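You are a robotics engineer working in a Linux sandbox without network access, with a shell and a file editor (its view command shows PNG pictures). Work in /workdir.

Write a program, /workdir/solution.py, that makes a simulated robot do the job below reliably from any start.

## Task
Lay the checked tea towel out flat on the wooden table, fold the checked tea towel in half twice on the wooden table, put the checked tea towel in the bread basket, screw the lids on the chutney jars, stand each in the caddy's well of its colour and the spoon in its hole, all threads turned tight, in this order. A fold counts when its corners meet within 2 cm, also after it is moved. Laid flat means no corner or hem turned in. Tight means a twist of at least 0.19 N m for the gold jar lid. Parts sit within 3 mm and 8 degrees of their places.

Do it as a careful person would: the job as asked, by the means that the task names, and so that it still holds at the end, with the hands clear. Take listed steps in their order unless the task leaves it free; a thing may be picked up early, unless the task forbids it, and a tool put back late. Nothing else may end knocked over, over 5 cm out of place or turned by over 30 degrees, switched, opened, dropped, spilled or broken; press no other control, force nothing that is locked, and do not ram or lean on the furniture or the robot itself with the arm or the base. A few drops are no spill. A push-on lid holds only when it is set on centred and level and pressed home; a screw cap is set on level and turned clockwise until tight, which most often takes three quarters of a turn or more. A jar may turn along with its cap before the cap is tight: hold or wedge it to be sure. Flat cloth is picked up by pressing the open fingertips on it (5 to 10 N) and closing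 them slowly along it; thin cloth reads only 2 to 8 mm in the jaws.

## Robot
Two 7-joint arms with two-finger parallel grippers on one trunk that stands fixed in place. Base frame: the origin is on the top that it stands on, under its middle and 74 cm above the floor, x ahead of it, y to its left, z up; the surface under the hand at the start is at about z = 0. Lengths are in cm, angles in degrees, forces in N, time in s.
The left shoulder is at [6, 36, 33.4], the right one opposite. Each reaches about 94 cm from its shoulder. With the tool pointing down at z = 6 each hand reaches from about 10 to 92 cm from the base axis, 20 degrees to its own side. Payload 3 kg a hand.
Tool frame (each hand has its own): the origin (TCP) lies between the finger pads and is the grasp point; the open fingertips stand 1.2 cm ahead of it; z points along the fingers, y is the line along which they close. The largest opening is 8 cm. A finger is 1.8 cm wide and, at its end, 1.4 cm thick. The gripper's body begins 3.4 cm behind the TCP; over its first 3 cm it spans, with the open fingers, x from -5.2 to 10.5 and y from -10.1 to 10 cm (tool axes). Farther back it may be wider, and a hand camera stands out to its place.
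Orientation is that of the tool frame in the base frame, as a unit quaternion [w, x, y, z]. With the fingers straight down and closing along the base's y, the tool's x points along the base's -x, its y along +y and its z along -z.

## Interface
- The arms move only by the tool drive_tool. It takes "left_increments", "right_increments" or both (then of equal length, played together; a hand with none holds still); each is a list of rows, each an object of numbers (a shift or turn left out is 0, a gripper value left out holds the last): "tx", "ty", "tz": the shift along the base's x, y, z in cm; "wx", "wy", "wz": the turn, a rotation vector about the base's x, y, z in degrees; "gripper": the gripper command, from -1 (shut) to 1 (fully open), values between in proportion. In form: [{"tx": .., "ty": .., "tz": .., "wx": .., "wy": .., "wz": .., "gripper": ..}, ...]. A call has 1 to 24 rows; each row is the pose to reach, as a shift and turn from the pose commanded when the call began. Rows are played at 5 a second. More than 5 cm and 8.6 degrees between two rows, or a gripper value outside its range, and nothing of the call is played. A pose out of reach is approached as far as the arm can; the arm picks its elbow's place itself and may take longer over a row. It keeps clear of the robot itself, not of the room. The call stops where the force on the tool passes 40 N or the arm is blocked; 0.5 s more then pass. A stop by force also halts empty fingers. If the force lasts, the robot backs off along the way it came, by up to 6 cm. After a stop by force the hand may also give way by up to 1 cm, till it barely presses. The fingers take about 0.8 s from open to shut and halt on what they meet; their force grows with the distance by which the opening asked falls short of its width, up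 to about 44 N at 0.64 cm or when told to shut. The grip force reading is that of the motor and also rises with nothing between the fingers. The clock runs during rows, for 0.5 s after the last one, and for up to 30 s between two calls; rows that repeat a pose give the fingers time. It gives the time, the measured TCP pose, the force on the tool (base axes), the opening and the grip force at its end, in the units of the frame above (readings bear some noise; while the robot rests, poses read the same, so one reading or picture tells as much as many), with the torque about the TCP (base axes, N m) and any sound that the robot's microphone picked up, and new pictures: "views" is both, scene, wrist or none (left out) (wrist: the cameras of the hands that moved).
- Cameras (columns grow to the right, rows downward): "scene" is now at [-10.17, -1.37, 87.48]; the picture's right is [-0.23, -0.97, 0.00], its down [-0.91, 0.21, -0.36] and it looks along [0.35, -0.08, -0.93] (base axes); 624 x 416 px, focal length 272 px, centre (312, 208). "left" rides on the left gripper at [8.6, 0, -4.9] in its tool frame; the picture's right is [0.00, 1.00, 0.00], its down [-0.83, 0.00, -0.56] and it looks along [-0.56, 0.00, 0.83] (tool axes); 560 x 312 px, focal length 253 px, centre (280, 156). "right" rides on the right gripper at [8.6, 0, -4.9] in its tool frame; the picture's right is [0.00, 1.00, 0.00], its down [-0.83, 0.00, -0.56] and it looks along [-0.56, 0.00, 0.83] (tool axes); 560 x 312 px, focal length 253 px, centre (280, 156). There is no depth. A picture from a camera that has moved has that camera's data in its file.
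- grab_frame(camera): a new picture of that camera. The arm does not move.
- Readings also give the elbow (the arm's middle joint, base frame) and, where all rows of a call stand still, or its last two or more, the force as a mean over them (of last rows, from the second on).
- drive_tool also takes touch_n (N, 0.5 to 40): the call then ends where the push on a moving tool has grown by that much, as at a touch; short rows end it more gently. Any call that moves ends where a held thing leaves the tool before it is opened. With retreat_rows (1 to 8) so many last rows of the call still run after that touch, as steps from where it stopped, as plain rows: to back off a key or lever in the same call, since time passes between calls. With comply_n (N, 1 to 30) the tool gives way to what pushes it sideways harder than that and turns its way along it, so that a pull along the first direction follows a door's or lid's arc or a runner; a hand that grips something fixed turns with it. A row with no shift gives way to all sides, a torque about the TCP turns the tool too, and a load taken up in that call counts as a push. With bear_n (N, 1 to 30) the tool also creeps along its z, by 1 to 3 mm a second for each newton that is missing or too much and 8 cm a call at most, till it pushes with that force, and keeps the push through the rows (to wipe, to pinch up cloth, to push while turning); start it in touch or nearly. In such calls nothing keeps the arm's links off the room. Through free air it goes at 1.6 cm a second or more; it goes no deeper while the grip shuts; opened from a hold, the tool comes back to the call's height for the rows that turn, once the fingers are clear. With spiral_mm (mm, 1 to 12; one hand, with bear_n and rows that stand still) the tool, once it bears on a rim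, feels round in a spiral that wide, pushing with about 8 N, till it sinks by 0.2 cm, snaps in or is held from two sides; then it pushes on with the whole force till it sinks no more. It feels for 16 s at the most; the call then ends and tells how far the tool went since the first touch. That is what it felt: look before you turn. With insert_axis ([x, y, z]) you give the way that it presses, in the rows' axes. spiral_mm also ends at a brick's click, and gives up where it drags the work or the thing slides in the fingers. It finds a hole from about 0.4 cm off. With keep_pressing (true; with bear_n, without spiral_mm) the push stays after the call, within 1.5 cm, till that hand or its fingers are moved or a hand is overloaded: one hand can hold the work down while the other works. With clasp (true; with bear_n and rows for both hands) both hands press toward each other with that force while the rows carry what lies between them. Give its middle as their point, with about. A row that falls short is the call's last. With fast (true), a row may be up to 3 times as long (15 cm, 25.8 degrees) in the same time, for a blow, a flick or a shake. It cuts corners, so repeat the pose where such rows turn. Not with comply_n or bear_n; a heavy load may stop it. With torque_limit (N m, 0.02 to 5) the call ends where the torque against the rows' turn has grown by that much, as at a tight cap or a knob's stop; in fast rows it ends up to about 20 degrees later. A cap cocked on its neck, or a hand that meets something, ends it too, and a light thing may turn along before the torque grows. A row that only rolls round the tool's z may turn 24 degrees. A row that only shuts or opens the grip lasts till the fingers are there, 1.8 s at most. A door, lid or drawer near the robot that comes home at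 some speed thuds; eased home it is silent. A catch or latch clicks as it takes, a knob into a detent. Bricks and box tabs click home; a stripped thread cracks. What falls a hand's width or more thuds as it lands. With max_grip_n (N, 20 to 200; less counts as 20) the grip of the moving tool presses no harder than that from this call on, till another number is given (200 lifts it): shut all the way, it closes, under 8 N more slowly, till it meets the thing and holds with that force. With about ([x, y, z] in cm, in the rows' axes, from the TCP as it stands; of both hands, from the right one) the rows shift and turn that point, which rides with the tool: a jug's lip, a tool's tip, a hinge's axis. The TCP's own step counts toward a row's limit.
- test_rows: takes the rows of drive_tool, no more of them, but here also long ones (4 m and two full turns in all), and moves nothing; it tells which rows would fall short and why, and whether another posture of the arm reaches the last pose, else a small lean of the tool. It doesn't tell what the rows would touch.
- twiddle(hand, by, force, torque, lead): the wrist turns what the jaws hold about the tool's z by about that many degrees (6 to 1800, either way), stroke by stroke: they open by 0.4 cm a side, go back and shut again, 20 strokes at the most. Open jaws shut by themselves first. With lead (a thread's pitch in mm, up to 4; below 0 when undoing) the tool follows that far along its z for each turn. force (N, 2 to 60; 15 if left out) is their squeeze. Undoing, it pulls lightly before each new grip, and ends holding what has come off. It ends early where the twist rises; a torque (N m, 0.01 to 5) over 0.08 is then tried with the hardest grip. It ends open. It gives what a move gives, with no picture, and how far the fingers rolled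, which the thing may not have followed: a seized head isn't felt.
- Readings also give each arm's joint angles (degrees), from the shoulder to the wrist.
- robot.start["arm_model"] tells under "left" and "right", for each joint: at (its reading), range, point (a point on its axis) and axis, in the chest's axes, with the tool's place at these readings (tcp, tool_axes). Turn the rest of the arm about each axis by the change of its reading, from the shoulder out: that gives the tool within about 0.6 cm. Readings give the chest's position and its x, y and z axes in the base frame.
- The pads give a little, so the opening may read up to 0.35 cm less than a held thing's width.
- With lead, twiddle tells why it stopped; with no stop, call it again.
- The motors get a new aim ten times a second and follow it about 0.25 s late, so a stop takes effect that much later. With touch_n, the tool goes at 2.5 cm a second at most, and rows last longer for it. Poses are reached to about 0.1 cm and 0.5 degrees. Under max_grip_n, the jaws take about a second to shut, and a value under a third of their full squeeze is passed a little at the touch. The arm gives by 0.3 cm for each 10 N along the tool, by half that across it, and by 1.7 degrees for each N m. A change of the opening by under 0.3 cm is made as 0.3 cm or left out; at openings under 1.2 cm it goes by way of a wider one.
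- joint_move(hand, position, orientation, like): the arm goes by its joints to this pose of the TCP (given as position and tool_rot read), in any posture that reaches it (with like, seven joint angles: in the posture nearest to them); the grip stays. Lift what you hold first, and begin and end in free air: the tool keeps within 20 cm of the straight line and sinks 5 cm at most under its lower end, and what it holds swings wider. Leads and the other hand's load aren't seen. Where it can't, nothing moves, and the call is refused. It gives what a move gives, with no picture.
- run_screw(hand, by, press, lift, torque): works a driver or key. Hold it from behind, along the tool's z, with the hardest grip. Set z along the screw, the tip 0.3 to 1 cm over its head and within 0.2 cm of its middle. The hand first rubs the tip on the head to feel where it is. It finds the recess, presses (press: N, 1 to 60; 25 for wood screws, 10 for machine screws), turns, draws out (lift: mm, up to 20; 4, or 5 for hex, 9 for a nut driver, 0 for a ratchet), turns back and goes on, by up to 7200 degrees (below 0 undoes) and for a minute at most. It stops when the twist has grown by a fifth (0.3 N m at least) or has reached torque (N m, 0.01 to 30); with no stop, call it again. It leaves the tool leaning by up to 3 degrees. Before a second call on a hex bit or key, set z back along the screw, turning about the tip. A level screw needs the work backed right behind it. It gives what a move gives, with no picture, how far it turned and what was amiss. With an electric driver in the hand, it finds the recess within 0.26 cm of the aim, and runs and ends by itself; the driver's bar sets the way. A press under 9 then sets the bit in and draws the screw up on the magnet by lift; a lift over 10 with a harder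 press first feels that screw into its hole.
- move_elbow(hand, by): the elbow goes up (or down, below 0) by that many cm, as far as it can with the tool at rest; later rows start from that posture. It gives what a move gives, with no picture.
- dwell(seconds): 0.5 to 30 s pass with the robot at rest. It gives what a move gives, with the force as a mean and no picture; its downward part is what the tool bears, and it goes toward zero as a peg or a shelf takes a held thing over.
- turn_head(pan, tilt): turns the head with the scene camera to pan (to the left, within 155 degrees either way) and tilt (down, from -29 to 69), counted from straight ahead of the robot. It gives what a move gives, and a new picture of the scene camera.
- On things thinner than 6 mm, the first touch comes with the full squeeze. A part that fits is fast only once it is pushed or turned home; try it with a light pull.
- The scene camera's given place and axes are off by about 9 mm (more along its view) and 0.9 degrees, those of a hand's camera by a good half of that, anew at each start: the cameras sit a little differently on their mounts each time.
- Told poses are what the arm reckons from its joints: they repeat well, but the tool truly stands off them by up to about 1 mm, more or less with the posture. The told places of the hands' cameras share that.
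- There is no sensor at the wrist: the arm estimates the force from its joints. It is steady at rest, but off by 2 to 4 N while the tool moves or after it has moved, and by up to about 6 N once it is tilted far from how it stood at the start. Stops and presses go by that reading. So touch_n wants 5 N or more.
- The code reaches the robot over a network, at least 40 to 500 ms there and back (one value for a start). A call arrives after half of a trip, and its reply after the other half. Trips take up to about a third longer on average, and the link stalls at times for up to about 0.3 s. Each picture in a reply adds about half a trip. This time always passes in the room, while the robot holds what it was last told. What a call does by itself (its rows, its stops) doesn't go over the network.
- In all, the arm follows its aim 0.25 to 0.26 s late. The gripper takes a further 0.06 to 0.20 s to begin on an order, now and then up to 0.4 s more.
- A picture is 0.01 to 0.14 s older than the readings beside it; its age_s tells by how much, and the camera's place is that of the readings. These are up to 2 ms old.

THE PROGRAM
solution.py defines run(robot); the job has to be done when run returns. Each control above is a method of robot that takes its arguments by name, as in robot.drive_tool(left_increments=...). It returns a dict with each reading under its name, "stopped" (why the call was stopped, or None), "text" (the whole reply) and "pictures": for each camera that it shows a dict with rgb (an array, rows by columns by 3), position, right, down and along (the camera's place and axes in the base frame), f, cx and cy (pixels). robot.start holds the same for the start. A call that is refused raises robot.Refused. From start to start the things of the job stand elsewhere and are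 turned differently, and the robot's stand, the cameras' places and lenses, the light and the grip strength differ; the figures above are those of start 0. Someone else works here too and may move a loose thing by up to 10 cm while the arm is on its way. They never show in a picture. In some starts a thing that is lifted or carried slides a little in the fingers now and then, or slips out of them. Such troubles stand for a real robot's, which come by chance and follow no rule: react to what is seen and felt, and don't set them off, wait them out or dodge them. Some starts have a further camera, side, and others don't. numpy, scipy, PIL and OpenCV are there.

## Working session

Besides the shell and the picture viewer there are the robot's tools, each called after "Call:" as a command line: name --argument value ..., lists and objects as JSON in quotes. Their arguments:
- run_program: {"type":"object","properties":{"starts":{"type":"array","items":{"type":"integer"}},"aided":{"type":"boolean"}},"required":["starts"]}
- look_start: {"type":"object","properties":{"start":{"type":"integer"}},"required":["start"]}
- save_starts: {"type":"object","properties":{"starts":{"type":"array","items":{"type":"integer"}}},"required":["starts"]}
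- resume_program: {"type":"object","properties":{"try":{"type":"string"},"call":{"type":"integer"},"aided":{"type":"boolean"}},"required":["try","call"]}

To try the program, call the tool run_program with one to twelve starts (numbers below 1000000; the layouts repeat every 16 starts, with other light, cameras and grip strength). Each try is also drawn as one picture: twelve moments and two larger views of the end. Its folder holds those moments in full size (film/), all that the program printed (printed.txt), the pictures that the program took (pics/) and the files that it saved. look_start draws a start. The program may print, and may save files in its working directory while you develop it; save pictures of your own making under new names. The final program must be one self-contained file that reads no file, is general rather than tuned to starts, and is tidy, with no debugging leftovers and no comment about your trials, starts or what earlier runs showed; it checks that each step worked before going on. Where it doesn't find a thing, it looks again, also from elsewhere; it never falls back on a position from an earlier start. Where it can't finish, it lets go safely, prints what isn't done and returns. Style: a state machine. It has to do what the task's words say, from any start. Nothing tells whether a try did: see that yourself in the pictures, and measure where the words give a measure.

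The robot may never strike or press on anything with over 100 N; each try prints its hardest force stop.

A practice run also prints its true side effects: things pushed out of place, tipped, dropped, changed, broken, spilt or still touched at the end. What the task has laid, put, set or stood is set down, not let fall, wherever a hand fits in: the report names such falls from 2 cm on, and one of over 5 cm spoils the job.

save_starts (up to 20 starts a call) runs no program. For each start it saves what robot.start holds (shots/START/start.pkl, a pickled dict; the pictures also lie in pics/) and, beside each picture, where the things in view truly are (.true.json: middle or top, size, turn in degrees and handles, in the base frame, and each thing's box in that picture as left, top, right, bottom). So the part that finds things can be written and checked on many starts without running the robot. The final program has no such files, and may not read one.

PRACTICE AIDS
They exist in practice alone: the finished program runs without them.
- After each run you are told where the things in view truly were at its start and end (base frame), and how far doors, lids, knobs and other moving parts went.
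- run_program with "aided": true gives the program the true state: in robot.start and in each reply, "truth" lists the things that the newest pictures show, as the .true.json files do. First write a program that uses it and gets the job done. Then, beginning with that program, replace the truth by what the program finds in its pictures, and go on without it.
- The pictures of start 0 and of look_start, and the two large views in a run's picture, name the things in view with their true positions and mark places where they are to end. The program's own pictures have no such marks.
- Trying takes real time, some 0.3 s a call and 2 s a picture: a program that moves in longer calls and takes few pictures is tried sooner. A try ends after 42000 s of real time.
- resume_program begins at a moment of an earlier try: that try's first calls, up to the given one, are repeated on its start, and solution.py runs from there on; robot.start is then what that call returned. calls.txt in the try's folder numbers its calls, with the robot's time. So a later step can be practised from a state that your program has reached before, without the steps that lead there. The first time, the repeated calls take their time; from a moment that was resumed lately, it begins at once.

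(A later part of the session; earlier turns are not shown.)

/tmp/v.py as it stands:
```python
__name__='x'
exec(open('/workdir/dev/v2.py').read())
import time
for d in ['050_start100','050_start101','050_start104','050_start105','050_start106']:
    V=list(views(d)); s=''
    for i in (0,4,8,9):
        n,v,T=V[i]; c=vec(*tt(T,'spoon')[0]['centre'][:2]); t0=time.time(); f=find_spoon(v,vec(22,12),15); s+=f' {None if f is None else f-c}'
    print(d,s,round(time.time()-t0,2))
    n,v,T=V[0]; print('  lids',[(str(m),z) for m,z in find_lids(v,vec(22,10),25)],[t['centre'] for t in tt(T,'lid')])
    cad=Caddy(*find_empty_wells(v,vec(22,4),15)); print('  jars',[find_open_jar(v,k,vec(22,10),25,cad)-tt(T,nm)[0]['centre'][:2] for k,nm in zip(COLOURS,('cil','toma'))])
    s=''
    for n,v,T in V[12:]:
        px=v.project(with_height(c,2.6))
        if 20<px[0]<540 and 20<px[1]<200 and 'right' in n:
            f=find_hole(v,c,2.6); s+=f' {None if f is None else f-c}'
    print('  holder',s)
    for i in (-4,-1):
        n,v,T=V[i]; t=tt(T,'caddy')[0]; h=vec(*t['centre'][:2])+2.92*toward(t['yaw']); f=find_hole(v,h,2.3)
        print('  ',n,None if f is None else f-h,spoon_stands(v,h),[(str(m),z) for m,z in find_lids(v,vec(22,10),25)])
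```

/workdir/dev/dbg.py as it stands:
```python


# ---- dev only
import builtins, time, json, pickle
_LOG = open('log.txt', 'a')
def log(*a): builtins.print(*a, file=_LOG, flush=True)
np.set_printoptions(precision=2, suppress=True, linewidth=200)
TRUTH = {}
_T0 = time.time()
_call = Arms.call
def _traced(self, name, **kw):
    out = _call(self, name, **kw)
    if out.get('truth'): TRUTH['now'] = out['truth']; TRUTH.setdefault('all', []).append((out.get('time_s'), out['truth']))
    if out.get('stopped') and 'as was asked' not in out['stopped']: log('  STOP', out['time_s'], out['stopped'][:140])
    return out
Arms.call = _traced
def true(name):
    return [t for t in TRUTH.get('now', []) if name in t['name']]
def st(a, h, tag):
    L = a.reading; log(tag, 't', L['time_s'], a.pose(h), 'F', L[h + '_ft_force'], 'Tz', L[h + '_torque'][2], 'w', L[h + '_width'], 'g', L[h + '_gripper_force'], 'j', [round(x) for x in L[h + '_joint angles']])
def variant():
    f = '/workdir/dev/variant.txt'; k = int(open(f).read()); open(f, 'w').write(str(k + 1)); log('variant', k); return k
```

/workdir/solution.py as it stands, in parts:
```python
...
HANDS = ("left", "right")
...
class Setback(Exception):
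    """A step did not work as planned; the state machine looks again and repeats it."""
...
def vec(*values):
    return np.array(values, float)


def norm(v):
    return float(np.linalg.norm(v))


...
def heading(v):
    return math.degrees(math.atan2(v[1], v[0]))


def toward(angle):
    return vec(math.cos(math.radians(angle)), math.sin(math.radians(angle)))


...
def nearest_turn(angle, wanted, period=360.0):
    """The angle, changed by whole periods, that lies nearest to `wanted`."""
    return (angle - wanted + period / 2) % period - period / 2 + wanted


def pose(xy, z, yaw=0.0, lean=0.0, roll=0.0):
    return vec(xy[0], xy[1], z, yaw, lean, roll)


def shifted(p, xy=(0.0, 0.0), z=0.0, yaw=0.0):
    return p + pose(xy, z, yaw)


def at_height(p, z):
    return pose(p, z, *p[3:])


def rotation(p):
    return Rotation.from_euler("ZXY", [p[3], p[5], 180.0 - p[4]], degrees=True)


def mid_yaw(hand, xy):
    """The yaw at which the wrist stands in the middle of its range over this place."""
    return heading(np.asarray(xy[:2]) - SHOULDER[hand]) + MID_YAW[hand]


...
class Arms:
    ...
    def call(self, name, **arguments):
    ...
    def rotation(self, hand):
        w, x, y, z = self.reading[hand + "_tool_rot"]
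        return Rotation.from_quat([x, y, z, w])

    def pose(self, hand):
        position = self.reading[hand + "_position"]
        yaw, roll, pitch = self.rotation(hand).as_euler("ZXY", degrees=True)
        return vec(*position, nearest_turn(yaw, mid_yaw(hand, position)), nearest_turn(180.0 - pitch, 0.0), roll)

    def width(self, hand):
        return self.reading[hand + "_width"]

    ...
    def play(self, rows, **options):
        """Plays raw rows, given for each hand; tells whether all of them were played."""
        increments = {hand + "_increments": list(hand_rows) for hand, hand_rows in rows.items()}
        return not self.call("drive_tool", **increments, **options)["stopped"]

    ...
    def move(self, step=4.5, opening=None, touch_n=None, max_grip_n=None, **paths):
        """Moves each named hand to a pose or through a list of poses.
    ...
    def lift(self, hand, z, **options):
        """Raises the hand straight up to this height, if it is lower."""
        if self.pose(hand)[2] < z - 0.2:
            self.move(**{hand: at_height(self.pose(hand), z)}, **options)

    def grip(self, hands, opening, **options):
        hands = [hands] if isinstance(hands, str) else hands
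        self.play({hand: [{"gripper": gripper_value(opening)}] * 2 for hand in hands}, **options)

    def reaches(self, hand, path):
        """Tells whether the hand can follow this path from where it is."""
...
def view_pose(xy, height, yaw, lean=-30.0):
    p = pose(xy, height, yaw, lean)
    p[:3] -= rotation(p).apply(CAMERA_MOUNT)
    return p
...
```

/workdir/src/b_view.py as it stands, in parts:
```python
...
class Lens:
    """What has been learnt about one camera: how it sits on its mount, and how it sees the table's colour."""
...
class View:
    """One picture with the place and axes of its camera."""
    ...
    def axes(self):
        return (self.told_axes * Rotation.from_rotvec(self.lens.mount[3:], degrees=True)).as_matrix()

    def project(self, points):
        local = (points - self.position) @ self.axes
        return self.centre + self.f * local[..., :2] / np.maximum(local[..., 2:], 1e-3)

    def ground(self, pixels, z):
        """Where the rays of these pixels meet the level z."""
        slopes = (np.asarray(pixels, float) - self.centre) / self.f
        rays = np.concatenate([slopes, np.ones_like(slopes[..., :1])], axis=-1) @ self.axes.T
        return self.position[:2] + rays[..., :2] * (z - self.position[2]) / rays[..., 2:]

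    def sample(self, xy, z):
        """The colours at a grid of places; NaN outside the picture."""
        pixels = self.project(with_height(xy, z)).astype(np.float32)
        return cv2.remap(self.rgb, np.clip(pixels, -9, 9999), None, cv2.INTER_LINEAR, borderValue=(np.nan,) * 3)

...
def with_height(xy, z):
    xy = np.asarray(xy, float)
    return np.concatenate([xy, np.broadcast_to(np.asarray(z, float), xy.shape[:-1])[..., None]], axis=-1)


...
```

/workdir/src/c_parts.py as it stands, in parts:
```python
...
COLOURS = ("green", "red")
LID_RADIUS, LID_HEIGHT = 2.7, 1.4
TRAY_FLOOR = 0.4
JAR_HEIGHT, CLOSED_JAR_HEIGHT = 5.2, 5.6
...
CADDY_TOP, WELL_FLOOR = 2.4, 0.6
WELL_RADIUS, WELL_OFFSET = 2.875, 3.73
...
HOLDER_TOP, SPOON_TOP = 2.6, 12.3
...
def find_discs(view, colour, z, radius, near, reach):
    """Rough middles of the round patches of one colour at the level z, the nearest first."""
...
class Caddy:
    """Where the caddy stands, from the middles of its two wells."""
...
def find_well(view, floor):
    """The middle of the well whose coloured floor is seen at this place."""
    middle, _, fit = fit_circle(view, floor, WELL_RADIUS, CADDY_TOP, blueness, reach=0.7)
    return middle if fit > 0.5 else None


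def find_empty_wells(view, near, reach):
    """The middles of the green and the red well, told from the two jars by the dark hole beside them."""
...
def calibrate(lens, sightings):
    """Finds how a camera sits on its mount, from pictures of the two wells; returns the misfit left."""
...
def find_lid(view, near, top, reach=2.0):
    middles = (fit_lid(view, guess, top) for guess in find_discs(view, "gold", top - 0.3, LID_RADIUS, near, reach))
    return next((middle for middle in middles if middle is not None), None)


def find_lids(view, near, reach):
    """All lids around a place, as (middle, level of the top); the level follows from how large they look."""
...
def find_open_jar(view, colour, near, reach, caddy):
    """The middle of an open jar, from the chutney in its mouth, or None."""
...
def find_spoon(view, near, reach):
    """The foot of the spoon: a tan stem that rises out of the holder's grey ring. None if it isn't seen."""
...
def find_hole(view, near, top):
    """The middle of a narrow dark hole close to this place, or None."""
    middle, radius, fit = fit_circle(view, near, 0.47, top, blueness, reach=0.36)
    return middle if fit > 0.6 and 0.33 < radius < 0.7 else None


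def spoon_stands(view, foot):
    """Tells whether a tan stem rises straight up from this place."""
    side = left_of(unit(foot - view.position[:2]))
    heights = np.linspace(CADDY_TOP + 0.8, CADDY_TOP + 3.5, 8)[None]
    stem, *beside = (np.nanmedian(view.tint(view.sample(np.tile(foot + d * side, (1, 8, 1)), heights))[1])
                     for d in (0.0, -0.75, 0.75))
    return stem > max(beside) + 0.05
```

```bash
cd /workdir; python3 - <<'E'
s=open('src/c_parts.py').read()
a=s.index("def spoon_stands")
s=s[:a]+'''def spoon_stands(view, foot):
    """Tells whether a pale stem rises straight up from this place on the dark caddy."""
    heights = np.linspace(CADDY_TOP + 2.0, SPOON_TOP - 2.0, 10)[None]
    stem = view.sample(np.tile(foot, (1, 10, 1)), heights)[..., 0]
    top = view.sample(foot + 1.0 * np.array([[toward(angle) for angle in range(0, 360, 30)]]), CADDY_TOP)[..., 0]
    return np.median(stem) > 1.25 * np.median(top)
'''
open('src/c_parts.py','w').write(s)
E
cat > src/f_robot.py <<'E'


# ---------------------------------------------------------------- planning moves

PARKED = {"left": pose((48, 40), 30, -20), "right": pose((38, -35), 30, 45)}
HUB = {"left": pose((32, 10), 22, -60), "right": pose((25, 6), 18, 80)}
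ROBOT_POSTS = [(6, 36, 9.5, 60), (6, -36, 9.5, 60), (0, 0, 7.5, 90)]  # x, y, radius and height


def hand_points(opening):
    """Points on the outside of the fingers, the gripper's body and its camera, in tool axes."""
    fingers = [(x, side * (opening / 2 + y), z) for side in (-1, 1) for x in (-0.9, 0.9)
               for z, thickness in ((1.2, 1.4), (-1.0, 2.0), (-3.4, 2.8)) for y in (0, thickness)]
    body = [(x, y, z) for x in (-3.2, 0, 3.2) for y in np.linspace(-10.2, 10.2, 11) for z in (-3.4, -10)]
    camera = [(x, y, -4.7) for x in (-5.4, 5.5, 8, 10.9) for y in (-2, 0, 2)]
    return np.array(fingers + body + camera)


def clearance(p, opening, posts):
    """The least gap between the hand at this pose and a number of upright posts."""
    points, posts = rotation(p).apply(hand_points(opening)) + p[:3], np.array(posts + ROBOT_POSTS)
    beside = np.linalg.norm(points[:, None, :2] - posts[:, :2], axis=2) - posts[:, 2]
    return float(np.maximum(beside, points[:, None, 2] - posts[:, 3]).min())


class Worker(Arms):
    """The arms together with their cameras."""

    def __init__(self, robot):
        super().__init__(robot)
        self.lenses = {hand: Lens() for hand in HANDS}

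    def view(self, hand):
        return View(self.call("grab_frame", camera=hand)["pictures"][hand], self.lenses[hand])

    def route(self, hand, goal, over):
        """A way to the goal that stays at the height `over` or above and is in reach, or None."""
        now = self.pose(hand)
        rise, arrive = (at_height(p, max(p[2], over)) for p in (now, goal))
        hub = at_height(HUB[hand], max(HUB[hand][2], over))
        for path in ([rise, arrive, goal], [rise, pose(hub, hub[2], *now[3:]), hub, arrive, goal]):
            if self.reaches(hand, path):
                return path
        return None

    def travel(self, hand, goals, over=16.0, **options):
        """Goes to the first of these poses that can be reached, and returns it."""
        for goal in np.atleast_2d(goals):
            path = self.route(hand, goal, over)
            if path is not None:
                self.move(**{hand: path}, **options)
                return goal
        raise Setback(f"the {hand} hand cannot reach {np.round(np.atleast_2d(goals)[0], 1).tolist()}")

    def look_down(self, hand, xy, height, lean=-22.0, over=16.0):
        """A picture from straight above a place."""
        side = 1 if hand == "right" else -1
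        self.travel(hand, [view_pose(xy, height, side * yaw, lean) for yaw in (45, 10, 80, -25, 120)], over)
        return self.view(hand)

    def feel_down(self, hand, z, step=0.5, force=6):
        """Lowers the hand toward this height till it touches something; returns the height where it stands."""
        self.move(**{hand: at_height(self.pose(hand), z)}, step=step, touch_n=force)
        return self.pose(hand)[2]

    def holds(self, hand, least, most):
        return least < self.width(hand) < most and self.reading[hand + "_gripper_force"] > 2

    def park(self, hand):
        if norm(self.pose(hand)[:3] - PARKED[hand][:3]) > 1:
            self.travel(hand, PARKED[hand], over=22.0)
E
cat > src/h_jars.py <<'E'


# ---------------------------------------------------------------- the jars and the spoon

BENCH = vec(22, 10)  # about the middle between the tray and the caddy
FINGERTIP = 1.24  # how far the TCP stands over what the fingertips touch
LID_OPENING = 6.5
SPOON_GRIP_HEIGHT, SPOON_LEAN = 8.3, -40.0
SPOON_WAITS = pose((58, 40), 12, 0, SPOON_LEAN)
OPEN, CAPPED, TIGHT, STOOD = "open", "capped", "tight", "stood"


class JarWork:
    """States for the jars and the spoon. Each one returns the state that follows.

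    The spoon stands too close to the jars for a hand to work on them, so the left hand takes it
    first and holds it aside while the right hand closes the jars and stands them in the caddy.
    """

    def __init__(self, worker):
        self.worker = worker
        self.caddy = None
        self.jars = {}  # colour: middle
        self.stage = dict.fromkeys(COLOURS, OPEN)
        self.lids = []  # (middle, level of the top) of the loose lids
        self.holder = None
        self.spoon_tip = None  # where the held spoon's tip is from the TCP, ahead and to the left
        self.spoon_turn = 0.0
        self.spoon_stood = False
        self.colour = COLOURS[0]  # the jar that is being worked on
        self.taken_at = None  # the pose at which the right hand took what it holds

    def undone(self):
        steps = [f"screwing the lid on the {c} jar" for c in COLOURS if self.stage[c] in (OPEN, CAPPED)]
        steps += [f"standing the {c} jar in its well" for c in COLOURS if self.stage[c] != STOOD]
        return steps + ([] if self.spoon_stood else ["standing the spoon in its hole"])

    # ---- looking

    def search(self, hand, find, what, first=None):
        """Looks down from one place after another until `find` sees what it is after."""
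        places = [(BENCH + vec(*shift), 36) for shift in ((0, 0), (6, -9), (7, 7), (-4, -5), (18, 0))]
        for xy, height in ([first] if first else []) + places:
            try:
                found = find(self.worker.look_down(hand, xy, height, -26.0))
            except Setback:
                continue
            if found is not None:
                return found
        raise Setback(f"{what} is not to be seen")

    def calibrate_cameras(self):
        """Learns how each hand's camera sits, from views of the caddy at several turns and heights."""
        worker = self.worker
        worker.move(left=[pose((45, 10), 32, -20), PARKED["left"]], right=PARKED["right"])
        for hand, side in (("right", 1), ("left", -1)):
            worker.lenses[hand].mount = np.zeros(6)
            self.caddy = Caddy(*self.search(hand, lambda view: find_empty_wells(view, BENCH, 25), "the caddy"))
            sightings = []
            for yaw, ahead, height, lean in ((140, 0, 23, -22), (105, 5, 34, -30), (90, -3, 23, -24),
                                             (40, -9, 24, -12), (10, 4, 34, -32), (-25, 0, 23, -30)):
                goal = view_pose(self.caddy.centre + ahead * toward(side * yaw), height, side * yaw, lean)
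                path = worker.route(hand, goal, 16.0)
                if path is not None:
                    worker.move(**{hand: path})
                    view = worker.view(hand)
                    wells = find_empty_wells(view, self.caddy.centre, 12)
                    sightings += [] if wells is None else [(view, np.array(wells))]
            if len(sightings) < 3 or calibrate(worker.lenses[hand], sightings) > 0.25:
                raise Setback(f"the {hand} camera's views of the caddy don't agree")
            worker.park(hand)

    def take_stock(self, view):
        """Notes where the caddy, the jars and the loose lids are; None unless this view shows them all."""
        lids = find_lids(view, BENCH, 30)
        caddy = self.caddy_in(view, lids)
        if caddy is None:
            return None
        jars = {c: caddy.wells[c] if self.stage[c] == STOOD else find_open_jar(view, c, BENCH, 30, caddy)
                for c in COLOURS}
        high = [xy for xy, level in lids if level > 5 and all(j is None or norm(xy - j) > 2 for j in jars.values())]
        covered = [c for c in COLOURS if jars[c] is None]
        if len(high) < len(covered) or any(c not in self.jars for c in covered):
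            return None
        choice = min(itertools.permutations(high, len(covered)),
                     key=lambda spots: sum(norm(xy - self.jars[c]) ** 0.5 for c, xy in zip(covered, spots)))
        jars.update(zip(covered, choice))
        loose = [(xy, level) for xy, level in lids if all(norm(xy - jar) > 2 for jar in jars.values())]
        stage = {c: CAPPED if c in covered and self.stage[c] == OPEN else self.stage[c] for c in COLOURS}
        stage.update({c: OPEN for c in COLOURS if c not in covered and stage[c] != STOOD})
        if not loose and OPEN in stage.values():
            return None
        self.caddy, self.jars, self.lids, self.stage = caddy, jars, loose, stage
        return True

    def caddy_in(self, view, lids):
        """The caddy, from its empty wells and from the lids of the jars that stand in it."""
        if STOOD not in self.stage.values():
            wells = find_empty_wells(view, self.caddy.centre, 16)
            return wells and Caddy(*wells)
        top = WELL_FLOOR + CLOSED_JAR_HEIGHT
        tops = [view.ground(view.project(with_height(xy, level)), top) for xy, level in lids if level > 5]
        options = [tops if self.stage[c] == STOOD else
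                   [find_well(view, xy) for xy in find_discs(view, c, WELL_FLOOR, 2.1, self.caddy.wells[c], 14)]
                   for c in COLOURS]
        caddies = [Caddy(green, red) for green, red in itertools.product(*options)
                   if green is not None and red is not None and abs(norm(red - green) - 2 * WELL_OFFSET) < 0.5]
        caddies = [caddy for caddy in caddies if caddy.along @ self.caddy.along > 0.5]
        return min(caddies, key=lambda caddy: norm(caddy.centre - self.caddy.centre), default=None)

    def find_caddy(self, hand):
        near = (self.caddy.centre, 24)
        self.caddy = self.search(hand, lambda v: self.caddy_in(v, find_lids(v, BENCH, 30)), "the caddy", near)

    def find_jar(self, over):
        """Measures where the jar in hand stands, from straight above it."""
        near = self.jars[self.colour]
        view = self.worker.look_down("right", near, 21, over=over)
        if self.stage[self.colour] == OPEN:
            jar = find_open_jar(view, self.colour, near, 2.0, self.caddy)
        else:
            jar = find_lid(view, near, TRAY_FLOOR + CLOSED_JAR_HEIGHT)
        if jar is None:
            raise Setback(f"the {self.colour} jar is no longer where it was")
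        self.jars[self.colour] = jar
        return jar

    def posts(self, but):
        """What stands on the table, as upright posts, leaving out the thing at `but`."""
        posts = [(*xy, LID_RADIUS, 6.3) for xy in self.jars.values()] + [(*xy, LID_RADIUS, z) for xy, z in self.lids]
        posts = [post for post in posts if norm(post[:2] - but) > 1.5]
        if norm(self.holder - but) > 1.5:
            posts.append((*self.holder, 1.2, HOLDER_TOP))
        if norm(self.caddy.centre - but) > 6.5:
            posts += [(*(self.caddy.centre + d * self.caddy.along), 4.4, CADDY_TOP) for d in (-4, 0, 4)]
        return posts

    # ---- states

    def choose_step(self):
        if self.spoon_stood:
            return self.check_result
        if self.spoon_tip is None:
            return self.take_spoon
        if not self.worker.holds("left", 0.4, 1.2):
            self.spoon_tip = None
            raise Setback("the spoon has slipped from the hand")
        if all(stage == STOOD for stage in self.stage.values()):
            return self.stand_spoon
        self.search("right", self.take_stock, "a jar, a lid or the caddy")
        for stage, state, order in ((CAPPED, self.screw_lid, COLOURS), (OPEN, self.cap_jar, COLOURS),
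                                    (TIGHT, self.stand_jar, COLOURS[::-1])):
            for self.colour in order:
                if self.stage[self.colour] == stage:
                    return state
        return self.choose_step

    def take_spoon(self):
        worker = self.worker
        worker.park("right")
        self.search("left", self.take_stock, "a jar, a lid or the caddy")
        self.holder = self.search("left", lambda view: find_spoon(view, BENCH, 22), "the spoon")
        square = nearest_turn(heading(self.jars["green"] - self.jars["red"]) - 90, -90, 180)
        yaws = sorted(range(-130, -45, 3), key=lambda yaw: abs(yaw - square) / 100 - min(1.0, clearance(
            pose(self.holder, SPOON_GRIP_HEIGHT, yaw, SPOON_LEAN), 3, self.posts(self.holder))))
        over = SPOON_TOP + 4
        looks = [view_pose(self.holder + 6.5 * toward(yaw), 26, yaw, SPOON_LEAN) for yaw in yaws]
        yaw = worker.travel("left", looks, over, opening=3.0)[3]
        foot = find_spoon(worker.view("left"), self.holder, 2.5)
        if foot is None:
            raise Setback("the spoon is no longer where it was")

        grasp = pose(foot, SPOON_GRIP_HEIGHT, yaw, SPOON_LEAN)
        worker.move(left=[at_height(backed_off(grasp, 5), over), backed_off(grasp, 5)])
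        if not worker.move(left=grasp, step=1.5, touch_n=8):
            worker.move(left=backed_off(grasp, 5))
            raise Setback("something is in the way to the spoon")
        worker.grip("left", 0, max_grip_n=30)
        if not worker.holds("left", 0.4, 1.2):
            worker.grip("left", 3.0)
            worker.move(left=backed_off(grasp, 5))
            raise Setback("the fingers missed the spoon")
        grasp = worker.pose("left")
        self.holder, self.spoon_tip, self.spoon_turn = foot, np.zeros(2), yaw - square
        worker.move(left=shifted(grasp, z=3), step=1.0)
        worker.move(left=[shifted(grasp, z=7), view_pose(foot, grasp[2] + 16.3, yaw, SPOON_LEAN)], step=2.5)
        socket = find_hole(worker.view("left"), foot, HOLDER_TOP)
        offset = (foot if socket is None else socket) - grasp[:2]
        self.spoon_tip = vec(offset @ toward(yaw), offset @ toward(yaw + 90))
        worker.move(left=[pose((40, 22), 16, yaw, SPOON_LEAN), SPOON_WAITS], step=3.0)
        return self.choose_step

    def take_lid(self, lid, top):
        """Takes a lid by its rim with the right hand, at a turn and lean that keep clear of its neighbours."""
        worker, posts, z = self.worker, self.posts(lid), top + 0.1
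        middle = mid_yaw("right", lid)
        grasps = [pose(lid, z, yaw, lean) for yaw in np.arange(middle - 130, middle + 101, 10) for lean in (0, 12, 20)]
        grasps.sort(key=lambda g: abs(g[3] - 110) / 300 + g[4] / 100 - min(0.8, clearance(g, LID_OPENING, posts)))
        worker.travel("right", HUB["right"], over=12, opening=LID_OPENING)
        grasp = next((g for g in grasps[:40] if worker.reaches("right", [at_height(g, z + 9), g])), None)
        if grasp is None:
            raise Setback("the lid is out of reach")
        worker.move(right=at_height(grasp, z + 9))
        lid = find_lid(worker.view("right"), lid, top, reach=1.2)
        if lid is None:
            raise Setback("the lid is no longer where it was")
        worker.move(right=pose(lid, z + 5, *grasp[3:]))
        if worker.feel_down("right", z - 0.5, step=1.0) > z + 0.75:
            raise Setback("the fingers did not get down beside the lid")
        worker.move(right=shifted(worker.pose("right"), z=0.1))
        self.close_on("lid")
        worker.lift("right", z + 8, step=2.0)

    def close_on(self, what):
        self.worker.grip("right", 0, max_grip_n=200)
        if not self.worker.holds("right", 4.9, 5.7):
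            raise Setback(f"the fingers missed the {what}")
        self.taken_at = self.worker.pose("right")

    def let_go(self, z):
        self.worker.grip("right", LID_OPENING + 0.3)
        self.taken_at = None
        self.worker.lift("right", z)

    def cap_jar(self):
        worker = self.worker
        lid, top = min(self.lids, key=lambda found: norm(found[0] - self.jars[self.colour]))
        self.take_lid(lid, top)
        lean, rest = self.taken_at[4], self.taken_at[2] - top + TRAY_FLOOR + JAR_HEIGHT + 0.7
        jar = self.find_jar(over=11)
        worker.travel("right", [pose(jar, rest + 1.8, yaw, lean) for yaw in (90, 50, 130)], over=10)
        if not rest - 0.9 < worker.feel_down("right", rest - 1.0, step=0.3) < rest + 1.4:
            raise Setback("the lid did not come to rest on the jar")
        self.let_go(11)
        self.stage[self.colour] = CAPPED
        return self.screw_lid

    def press_on_lid(self, jar):
        """Sets the open fingertips on the lid and bears on it; returns the hand's height."""
        worker, lowest = self.worker, CLOSED_JAR_HEIGHT + FINGERTIP
        starts = [pose(jar, lowest + 2.4, mid_yaw("right", jar) + turn) for turn in (135, 100, 60)]
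        worker.travel("right", starts, over=lowest + 2.4, opening=3.6)
        if not lowest - 0.4 < worker.feel_down("right", lowest - 0.5, step=0.4) < lowest + 1.9:
            raise Setback("the fingertips did not meet the lid")
        worker.play({"right": [{"tz": 0.0}] * 6}, bear_n=30)
        return worker.pose("right")[2]

    def turn_lid(self, jar, angle):
        """Turns the lid while the press keeps the jar from turning along, then eases off."""
        worker, sign = self.worker, math.copysign(1, angle)
        worker.play({"right": [{"wz": sign * 10.0 * i} for i in range(1, 5)]}, bear_n=30)
        drift, count = jar - worker.pose("right")[:2], math.ceil((abs(angle) - 40) / 13)
        rows = [{"wz": (angle - sign * 40) * i / count, "tx": drift[0] * min(1, i / 4), "ty": drift[1] * min(1, i / 4)}
                for i in range(1, count + 1)]
        worker.play({"right": rows}, bear_n=30)

    def ease_off(self):
        self.worker.play({"right": [{"tz": z} for z in (0.5, 1.0, 2.4)]})

    def screw_lid(self):
        """Runs the lid down its thread, then turns on under a firm press till the jar slips on its base."""
        jar = self.find_jar(over=11)
        loose = self.press_on_lid(jar)
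        for stroke, angle in enumerate((-270, -200, -270, -270)):
            self.turn_lid(jar, angle)
            self.ease_off()
            if loose - self.press_on_lid(jar) > 0.22 and stroke > 0:
                self.turn_lid(jar, -60)
                self.worker.play({"right": [{"tz": -0.2, "wz": -6.0 * i} for i in range(-1, 9) if i]})
                self.ease_off()
                self.stage[self.colour] = TIGHT
                return self.choose_step
        self.ease_off()
        return self.reseat_lid

    def reseat_lid(self):
        """Undoes a lid that would not run down, lifts it off and sets it on anew."""
        worker, jar = self.worker, self.find_jar(over=11)
        for _ in range(3):
            worker.travel("right", pose(jar, 9.3, mid_yaw("right", jar) - 110), over=9.3, opening=3.6)
            worker.feel_down("right", CLOSED_JAR_HEIGHT + FINGERTIP - 0.5, step=0.4)
            self.turn_lid(jar, 200)
            self.ease_off()
        self.lids = [(self.find_jar(over=11), TRAY_FLOOR + JAR_HEIGHT + 0.7)]
        self.stage[self.colour] = OPEN
        return self.cap_jar

    def stand_jar(self):
        worker = self.worker
        self.find_caddy("right")
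        jar, well = self.find_jar(over=11), self.caddy.wells[self.colour]
        posts, z = self.posts(jar), TRAY_FLOOR + CLOSED_JAR_HEIGHT - 1.0
        across = nearest_turn(self.caddy.yaw + 90, 160, 180)
        yaws = sorted(np.arange(across - 180, across + 41, 10), key=lambda yaw: abs(yaw - across) / 300 - min(
            0.8, clearance(pose(jar, z, yaw), LID_OPENING, posts)))
        worker.travel("right", [pose(jar, z + 4, yaw) for yaw in yaws], over=z + 4, opening=LID_OPENING)
        if worker.feel_down("right", z, step=1.0) > z + 0.4:
            raise Setback("the fingers did not get down beside the jar")
        self.close_on("jar")

        seated = self.taken_at[2] - TRAY_FLOOR + WELL_FLOOR
        path = self.way_to_well(jar, well, seated + 3.3, across)
        worker.lift("right", path[0][2], step=1.5)
        worker.move(right=path, step=2.5)
        if worker.feel_down("right", seated - 0.7, step=0.4) > seated + 0.3:
            worker.feel_down("right", seated - 0.7, step=0.3, force=9)
        if worker.pose("right")[2] > seated + 1.2:
            raise Setback("the jar did not slide into its well")
        worker.move(right=shifted(worker.pose("right"), z=0.1))
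        self.let_go(12)
        view = worker.look_down("right", well, 21, over=12)
        if find_lid(view, well, WELL_FLOOR + CLOSED_JAR_HEIGHT, reach=1.0) is None:
            self.jars[self.colour] = well
            raise Setback("the jar does not stand in its well")
        self.stage[self.colour] = STOOD
        return self.choose_step

    def way_to_well(self, jar, well, z, across):
        """Poses that carry a jar low round the other jar, or else over it."""
        other = next(xy for colour, xy in self.jars.items() if colour != self.colour)
        side = toward(self.caddy.yaw) * math.copysign(1, (jar - well) @ toward(self.caddy.yaw))
        for corners in ([well + 7 * side], [jar - 7 * side, well + 7 * side]):
            points = [jar] + corners + [well]
            line = np.concatenate([np.linspace(a, b, 20) for a, b in zip(points, points[1:])])
            if np.linalg.norm(line - other, axis=1).min() > 2 * LID_RADIUS + 1.0:
                break
        else:
            points, z = [jar, well], z + 3.6
        return [pose(jar, z, self.taken_at[3])] + [pose(xy, z, across) for xy in points[1:]]

    def stand_spoon(self):
        worker = self.worker
        worker.park("right")
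        yaw = float(np.clip(self.caddy.yaw + self.spoon_turn, -125, -60))
        worker.travel("left", pose((38, 20), 17, yaw, SPOON_LEAN), over=14, step=3.0)

        def hole_in(view):
            caddy = self.caddy_in(view, find_lids(view, BENCH, 30))
            self.caddy = caddy or self.caddy
            return caddy and (caddy.hole, find_hole(view, caddy.hole, CADDY_TOP - 0.1))

        for height in (34, 25.5):
            worker.travel("left", view_pose(self.caddy.hole, height, yaw, SPOON_LEAN), over=16, step=3.0)
            found = hole_in(worker.view("left"))
        if found is None:
            raise Setback("the caddy is not to be seen")
        hole = found[0] if found[1] is None else (found[0] + found[1]) / 2
        aim = hole - self.spoon_tip[0] * toward(yaw) - self.spoon_tip[1] * toward(yaw + 90)

        seated, depth = SPOON_GRIP_HEIGHT - TRAY_FLOOR + WELL_FLOOR, CADDY_TOP - WELL_FLOOR
        worker.move(left=[pose(aim, seated + 8, yaw, SPOON_LEAN)], step=2.5)
        highest = 0.0
        for shift in [np.zeros(2)] + [r * toward(yaw + a) for r in (0.3, 0.6) for a in (0, 180, 90, 270, 45, 225)]:
            worker.move(left=pose(aim + shift, max(highest, seated + depth + 0.8) + 0.7, yaw, SPOON_LEAN), step=2.0)
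            z = worker.feel_down("left", seated - 0.5, step=0.3)
            highest = max(highest, z)
            if z < max(seated + 1.0, highest - 1.2):
                break
            worker.lift("left", z + 1.0)
        else:
            worker.lift("left", 17)
            raise Setback("the spoon did not find its hole")
        worker.grip("left", 3.0)
        self.spoon_tip, self.spoon_stood = None, True
        away = backed_off(worker.pose("left"), 4.5)
        worker.move(left=[away, at_height(away, SPOON_TOP + 4)], step=2.0)
        return self.check_result

    def check_result(self):
        self.find_caddy("left")
        view = self.worker.look_down("left", self.caddy.hole + 2.0 * toward(self.caddy.yaw), 28, over=17)
        self.spoon_stood = spoon_stands(view, self.caddy.hole)
        if not self.spoon_stood:
            raise Setback("the spoon does not stand in its hole")
        return None

    def recover(self):
        """Puts back what the right hand still holds, and gets it clear."""
        worker = self.worker
        if self.taken_at is not None and worker.holds("right", 4.5, 5.7):
            worker.travel("right", shifted(self.taken_at, z=2.5), over=self.taken_at[2] + 7, step=2.5)
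            worker.feel_down("right", self.taken_at[2] - 1.0, step=0.4)
        if worker.pose("right")[2] < 12:
            self.let_go(12)
        self.taken_at = None


def backed_off(p, distance):
    """The pose that lies this far back along the fingers."""
    return np.r_[p[:3] - distance * rotation(p).apply([0, 0, 1]), p[3:]]
E
cat > dev/j3.py <<'E'
def run(robot):
    w = Worker(robot); J = JarWork(w); fails = 0
    _fd = Worker.feel_down
    def fd(self, hand, z, **k):
        r = _fd(self, hand, z, **k); log('    feel', hand[0], self.pose(hand)[:4], 'aim %.2f' % z); return r
    Worker.feel_down = fd
    _pl = JarWork.press_on_lid
    def pl(self, jar):
        r = _pl(self, jar); log('    press %.2f' % r); return r
    JarWork.press_on_lid = pl
    def cal():
        J.calibrate_cameras(); log([l.mount for l in w.lenses.values()]); return J.choose_step
    state = cal
    while state and fails < 5:
        if state.__name__ != 'choose_step': log(state.__name__, J.colour, w.reading['time_s'], J.spoon_tip if J.spoon_tip is not None else '')
        try: state = state()
        except Setback as e:
            log('SETBACK', state.__name__, e); fails += 1
            try: J.recover()
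            except Setback as e: log('SETBACK in recover', e)
            state = state if state is cal else J.choose_step
    log('end', J.undone(), w.reading['time_s'], round(time.time() - _T0))
    pickle.dump(TRUTH.get('all'), open('truth.pkl', 'wb'))
E
cat > dev/build.sh <<'E'
#!/bin/bash
cd /workdir; cat src/[a-y]_*.py dev/dbg.py "$@" > solution.py; python3 -m py_compile solution.py && (python3 -m pyflakes solution.py 2>/dev/null | head)
E
chmod +x dev/build.sh; dev/build.sh dev/j3.py; python3 /tmp/v.py | grep -E "_(left|right) " | cut -c1-50
```

```text
   187_right [ 0.15 -0.12] False [('[19.97  2.72]'
   197_left [ 0.14 -0.03] True [('[19.89  2.7 ]', 
   182_right None False [('[10.91  7.99]', 1.79999
   195_left [ 0.05 -0.03] False [('[16.32  3.78]',
   191_right [ 0.15 -0.1 ] False [('[26.52  2.85]'
   201_left None True [('[26.49  2.91]', 6.0), ('[
   193_right [ 0.13 -0.28] False [('[23.59  0.93]'
   203_left [ 0.27 -0.04] True [('[16.55  3.53]', 
   191_right [-0.06 -0.  ] False [('[20.35  4.41]'
   201_left [0.17 0.24] True [('[20.39  4.4 ]', 6.
```

Call:
run_program --starts '[107,109]' --aided true

```text
start 107: the program ran to its end; ended at 278 s after 211 calls; force stops 0; side effects: chutney spoon is still touched; picture: runs/051_start107/film.png
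truly, at the start (base frame, cm): checked tea towel middle [22.6, -24.2, 1.8], its own corners [[19.6, -16.6, 0.1], [14.1, -22.2, 2.0], [29.0, -35.4, 0.3], [36.9, -20.6, 0.1]], 31% lying open; cilantro chutney jar middle [31.3, 18.0, 3.0], turned -89.0 degrees; tomato chutney jar middle [23.5, 18.0, 3.0], turned -89.0 degrees; leaflet middle [65.8, -23.5, 13.3], turned -91.0 degrees; bread basket middle [20.9, -57.5, 2.0], turned -90.0 degrees
truly, at the end (base frame, cm): checked tea towel middle [22.6, -24.2, 1.8], its own corners [[19.6, -16.6, 0.1], [14.1, -22.2, 2.0], [29.0, -35.4, 0.3], [36.9, -20.6, 0.1]], 31% lying open; wooden caddy middle [23.4, 5.2, 1.2], turned -102.0 degrees; cilantro chutney jar middle [30.5, 17.1, 3.0], turned -7.0 degrees; tomato chutney jar middle [23.5, 18.2, 3.0], turned -89.0 degrees; chutney spoon middle [58.1, 40.1, 9.9], turned 15.0 degrees; gold jar lid middle [30.5, 17.1, 5.3], turned -53.0 degrees; gold jar lid middle [7.9, 17.9, 1.1], turned -89.0 degrees; narrow dish middle [19.6, 18.1, 1.3], turned -89.0 degrees; long post middle [53.4, 28.0, -28.0], turned -90.0 degrees; leaflet middle [68.1, 21.0, -20.2], turned -90.0 degrees; long post middle [53.4, 22.5, -28.0], turned -90.0 degrees; crossbar middle [36.9, 18.0, -31.5], turned -90.0 degrees

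start 109: the program ran to its end; ended at 278 s after 211 calls; force stops 0; side effects: chutney spoon is still touched; picture: runs/051_start109/film.png
truly, at the start (base frame, cm): checked tea towel middle [22.6, -24.2, 1.8], its own corners [[19.6, -16.6, 0.1], [14.1, -22.2, 2.0], [29.0, -35.4, 0.3], [36.9, -20.6, 0.1]], 31% lying open; wooden table top [36.9, -26.2, 0.0], turned -90.0 degrees; wooden caddy middle [21.2, 2.3, 1.2], turned -99.0 degrees; cilantro chutney jar middle [30.9, 23.8, 3.0], turned -78.0 degrees; tomato chutney jar middle [23.3, 22.2, 3.0], turned -78.0 degrees; chutney spoon middle [20.2, 18.2, 6.3], turned -78.0 degrees; gold jar lid middle [15.7, 20.6, 1.1], turned -78.0 degrees; gold jar lid middle [8.0, 18.9, 1.1], turned -78.0 degrees; leaflet middle [62.4, -24.8, 13.3], turned -96.0 degrees; bread basket middle [20.9, -58.8, 2.0], turned -92.0 degrees
truly, at the end (base frame, cm): checked tea towel middle [22.6, -24.2, 1.8], its own corners [[19.6, -16.6, 0.1], [14.1, -22.2, 2.0], [29.0, -35.4, 0.3], [36.9, -20.6, 0.1]], 31% lying open; wooden caddy middle [21.2, 2.3, 1.2], turned -99.0 degrees; cilantro chutney jar middle [30.7, 22.7, 3.0], turned 4.0 degrees; tomato chutney jar middle [23.3, 22.4, 3.0], turned -78.0 degrees; chutney spoon middle [58.0, 39.9, 10.0], turned 14.0 degrees; gold jar lid middle [30.7, 22.7, 5.3], turned -53.0 degrees; gold jar lid middle [8.1, 19.1, 1.1], turned -78.0 degrees; narrow dish middle [19.5, 21.6, 1.3], turned -78.0 degrees
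```

```bash
cd /workdir; cut -c1-150 runs/051_start*/log.txt
```

```text
cal green 0.0 
[array([-0.29, -0.08, -0.47, -0.15, -0.13,  0.01]), array([ 0.14, -0.03,  0.11, -0.06, -0.  ,  0.02])]
take_spoon green 62.2 
cap_jar green 91.5 [0.07 0.04]
    feel r [ 15.53  17.93   1.64 144.83] aim 1.40
    feel r [31.16 17.97  6.23 89.92] aim 5.23
screw_lid green 122.2 [0.07 0.04]
    feel r [ 31.26  17.97   7.55 209.66] aim 6.34
    press 7.51
SETBACK screw_lid the right hand cannot reach [31.2, 18.0, 9.2, 245.0, 0.0, 0.0]
screw_lid green 154.3 [0.07 0.04]
    feel r [ 31.17  17.95   7.33 210.16] aim 6.34
    press 7.29
SETBACK screw_lid the right hand cannot reach [31.2, 17.9, 9.2, 245.0, 0.0, 0.0]
screw_lid green 186.4 [0.07 0.04]
    feel r [ 31.14  17.83   7.27 209.66] aim 6.34
    press 7.21
SETBACK screw_lid the right hand cannot reach [31.1, 17.8, 9.2, 245.0, 0.0, 0.0]
screw_lid green 218.6 [0.07 0.04]
    feel r [ 31.    17.48   7.24 210.02] aim 6.34
    press 7.22
SETBACK screw_lid the right hand cannot reach [31.0, 17.5, 9.2, 245.0, 0.0, 0.0]
screw_lid green 250.5 [0.07 0.04]
    feel r [ 30.64  17.27   7.24 210.13] aim 6.34
    press 7.20
SETBACK screw_lid the right hand cannot reach [30.6, 17.3, 9.2, 245.2, 0.0, 0.0]
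end ['screwing the lid on the green jar', 'screwing the lid on the red jar', 'standing the green jar in its well', 'standing the red jar in its well',
cal green 0.0 
[array([-0.54,  0.46,  0.3 , -0.26,  0.53,  0.01]), array([-0.13,  0.72,  0.86,  0.14, -0.18, -0.59])]
take_spoon green 59.0 
cap_jar green 87.3 [ 0.08 -0.07]
    feel r [ 15.72  20.62   1.63 155.51] aim 1.40
    feel r [31.   23.88  6.25 89.84] aim 5.22
screw_lid green 118.7 [ 0.08 -0.07]
    feel r [ 31.08  23.93   7.56 212.16] aim 6.34
    press 7.53
SETBACK screw_lid the right hand cannot reach [31.0, 23.9, 9.2, 247.3, 0.0, 0.0]
screw_lid green 150.5 [ 0.08 -0.07]
    feel r [ 31.09  23.79   7.35 212.16] aim 6.34
    press 7.29
SETBACK screw_lid the right hand cannot reach [31.1, 23.8, 9.2, 247.2, 0.0, 0.0]
screw_lid green 183.4 [ 0.08 -0.07]
    feel r [ 31.23  23.7    7.27 212.05] aim 6.34
    press 7.24
SETBACK screw_lid the right hand cannot reach [31.1, 23.7, 9.2, 247.2, 0.0, 0.0]
screw_lid green 216.3 [ 0.08 -0.07]
    feel r [ 31.13  23.37   7.27 211.69] aim 6.34
    press 7.24
SETBACK screw_lid the right hand cannot reach [31.1, 23.3, 9.2, 247.0, 0.0, 0.0]
screw_lid green 249.4 [ 0.08 -0.07]
    feel r [ 31.11  23.     7.27 212.16] aim 6.34
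    press 7.25
SETBACK screw_lid the right hand cannot reach [31.1, 23.0, 9.2, 247.0, 0.0, 0.0]
end ['screwing the lid on the green jar', 'screwing the lid on the red jar', 'standing the green jar in its well', 'standing the red jar in its well',
```

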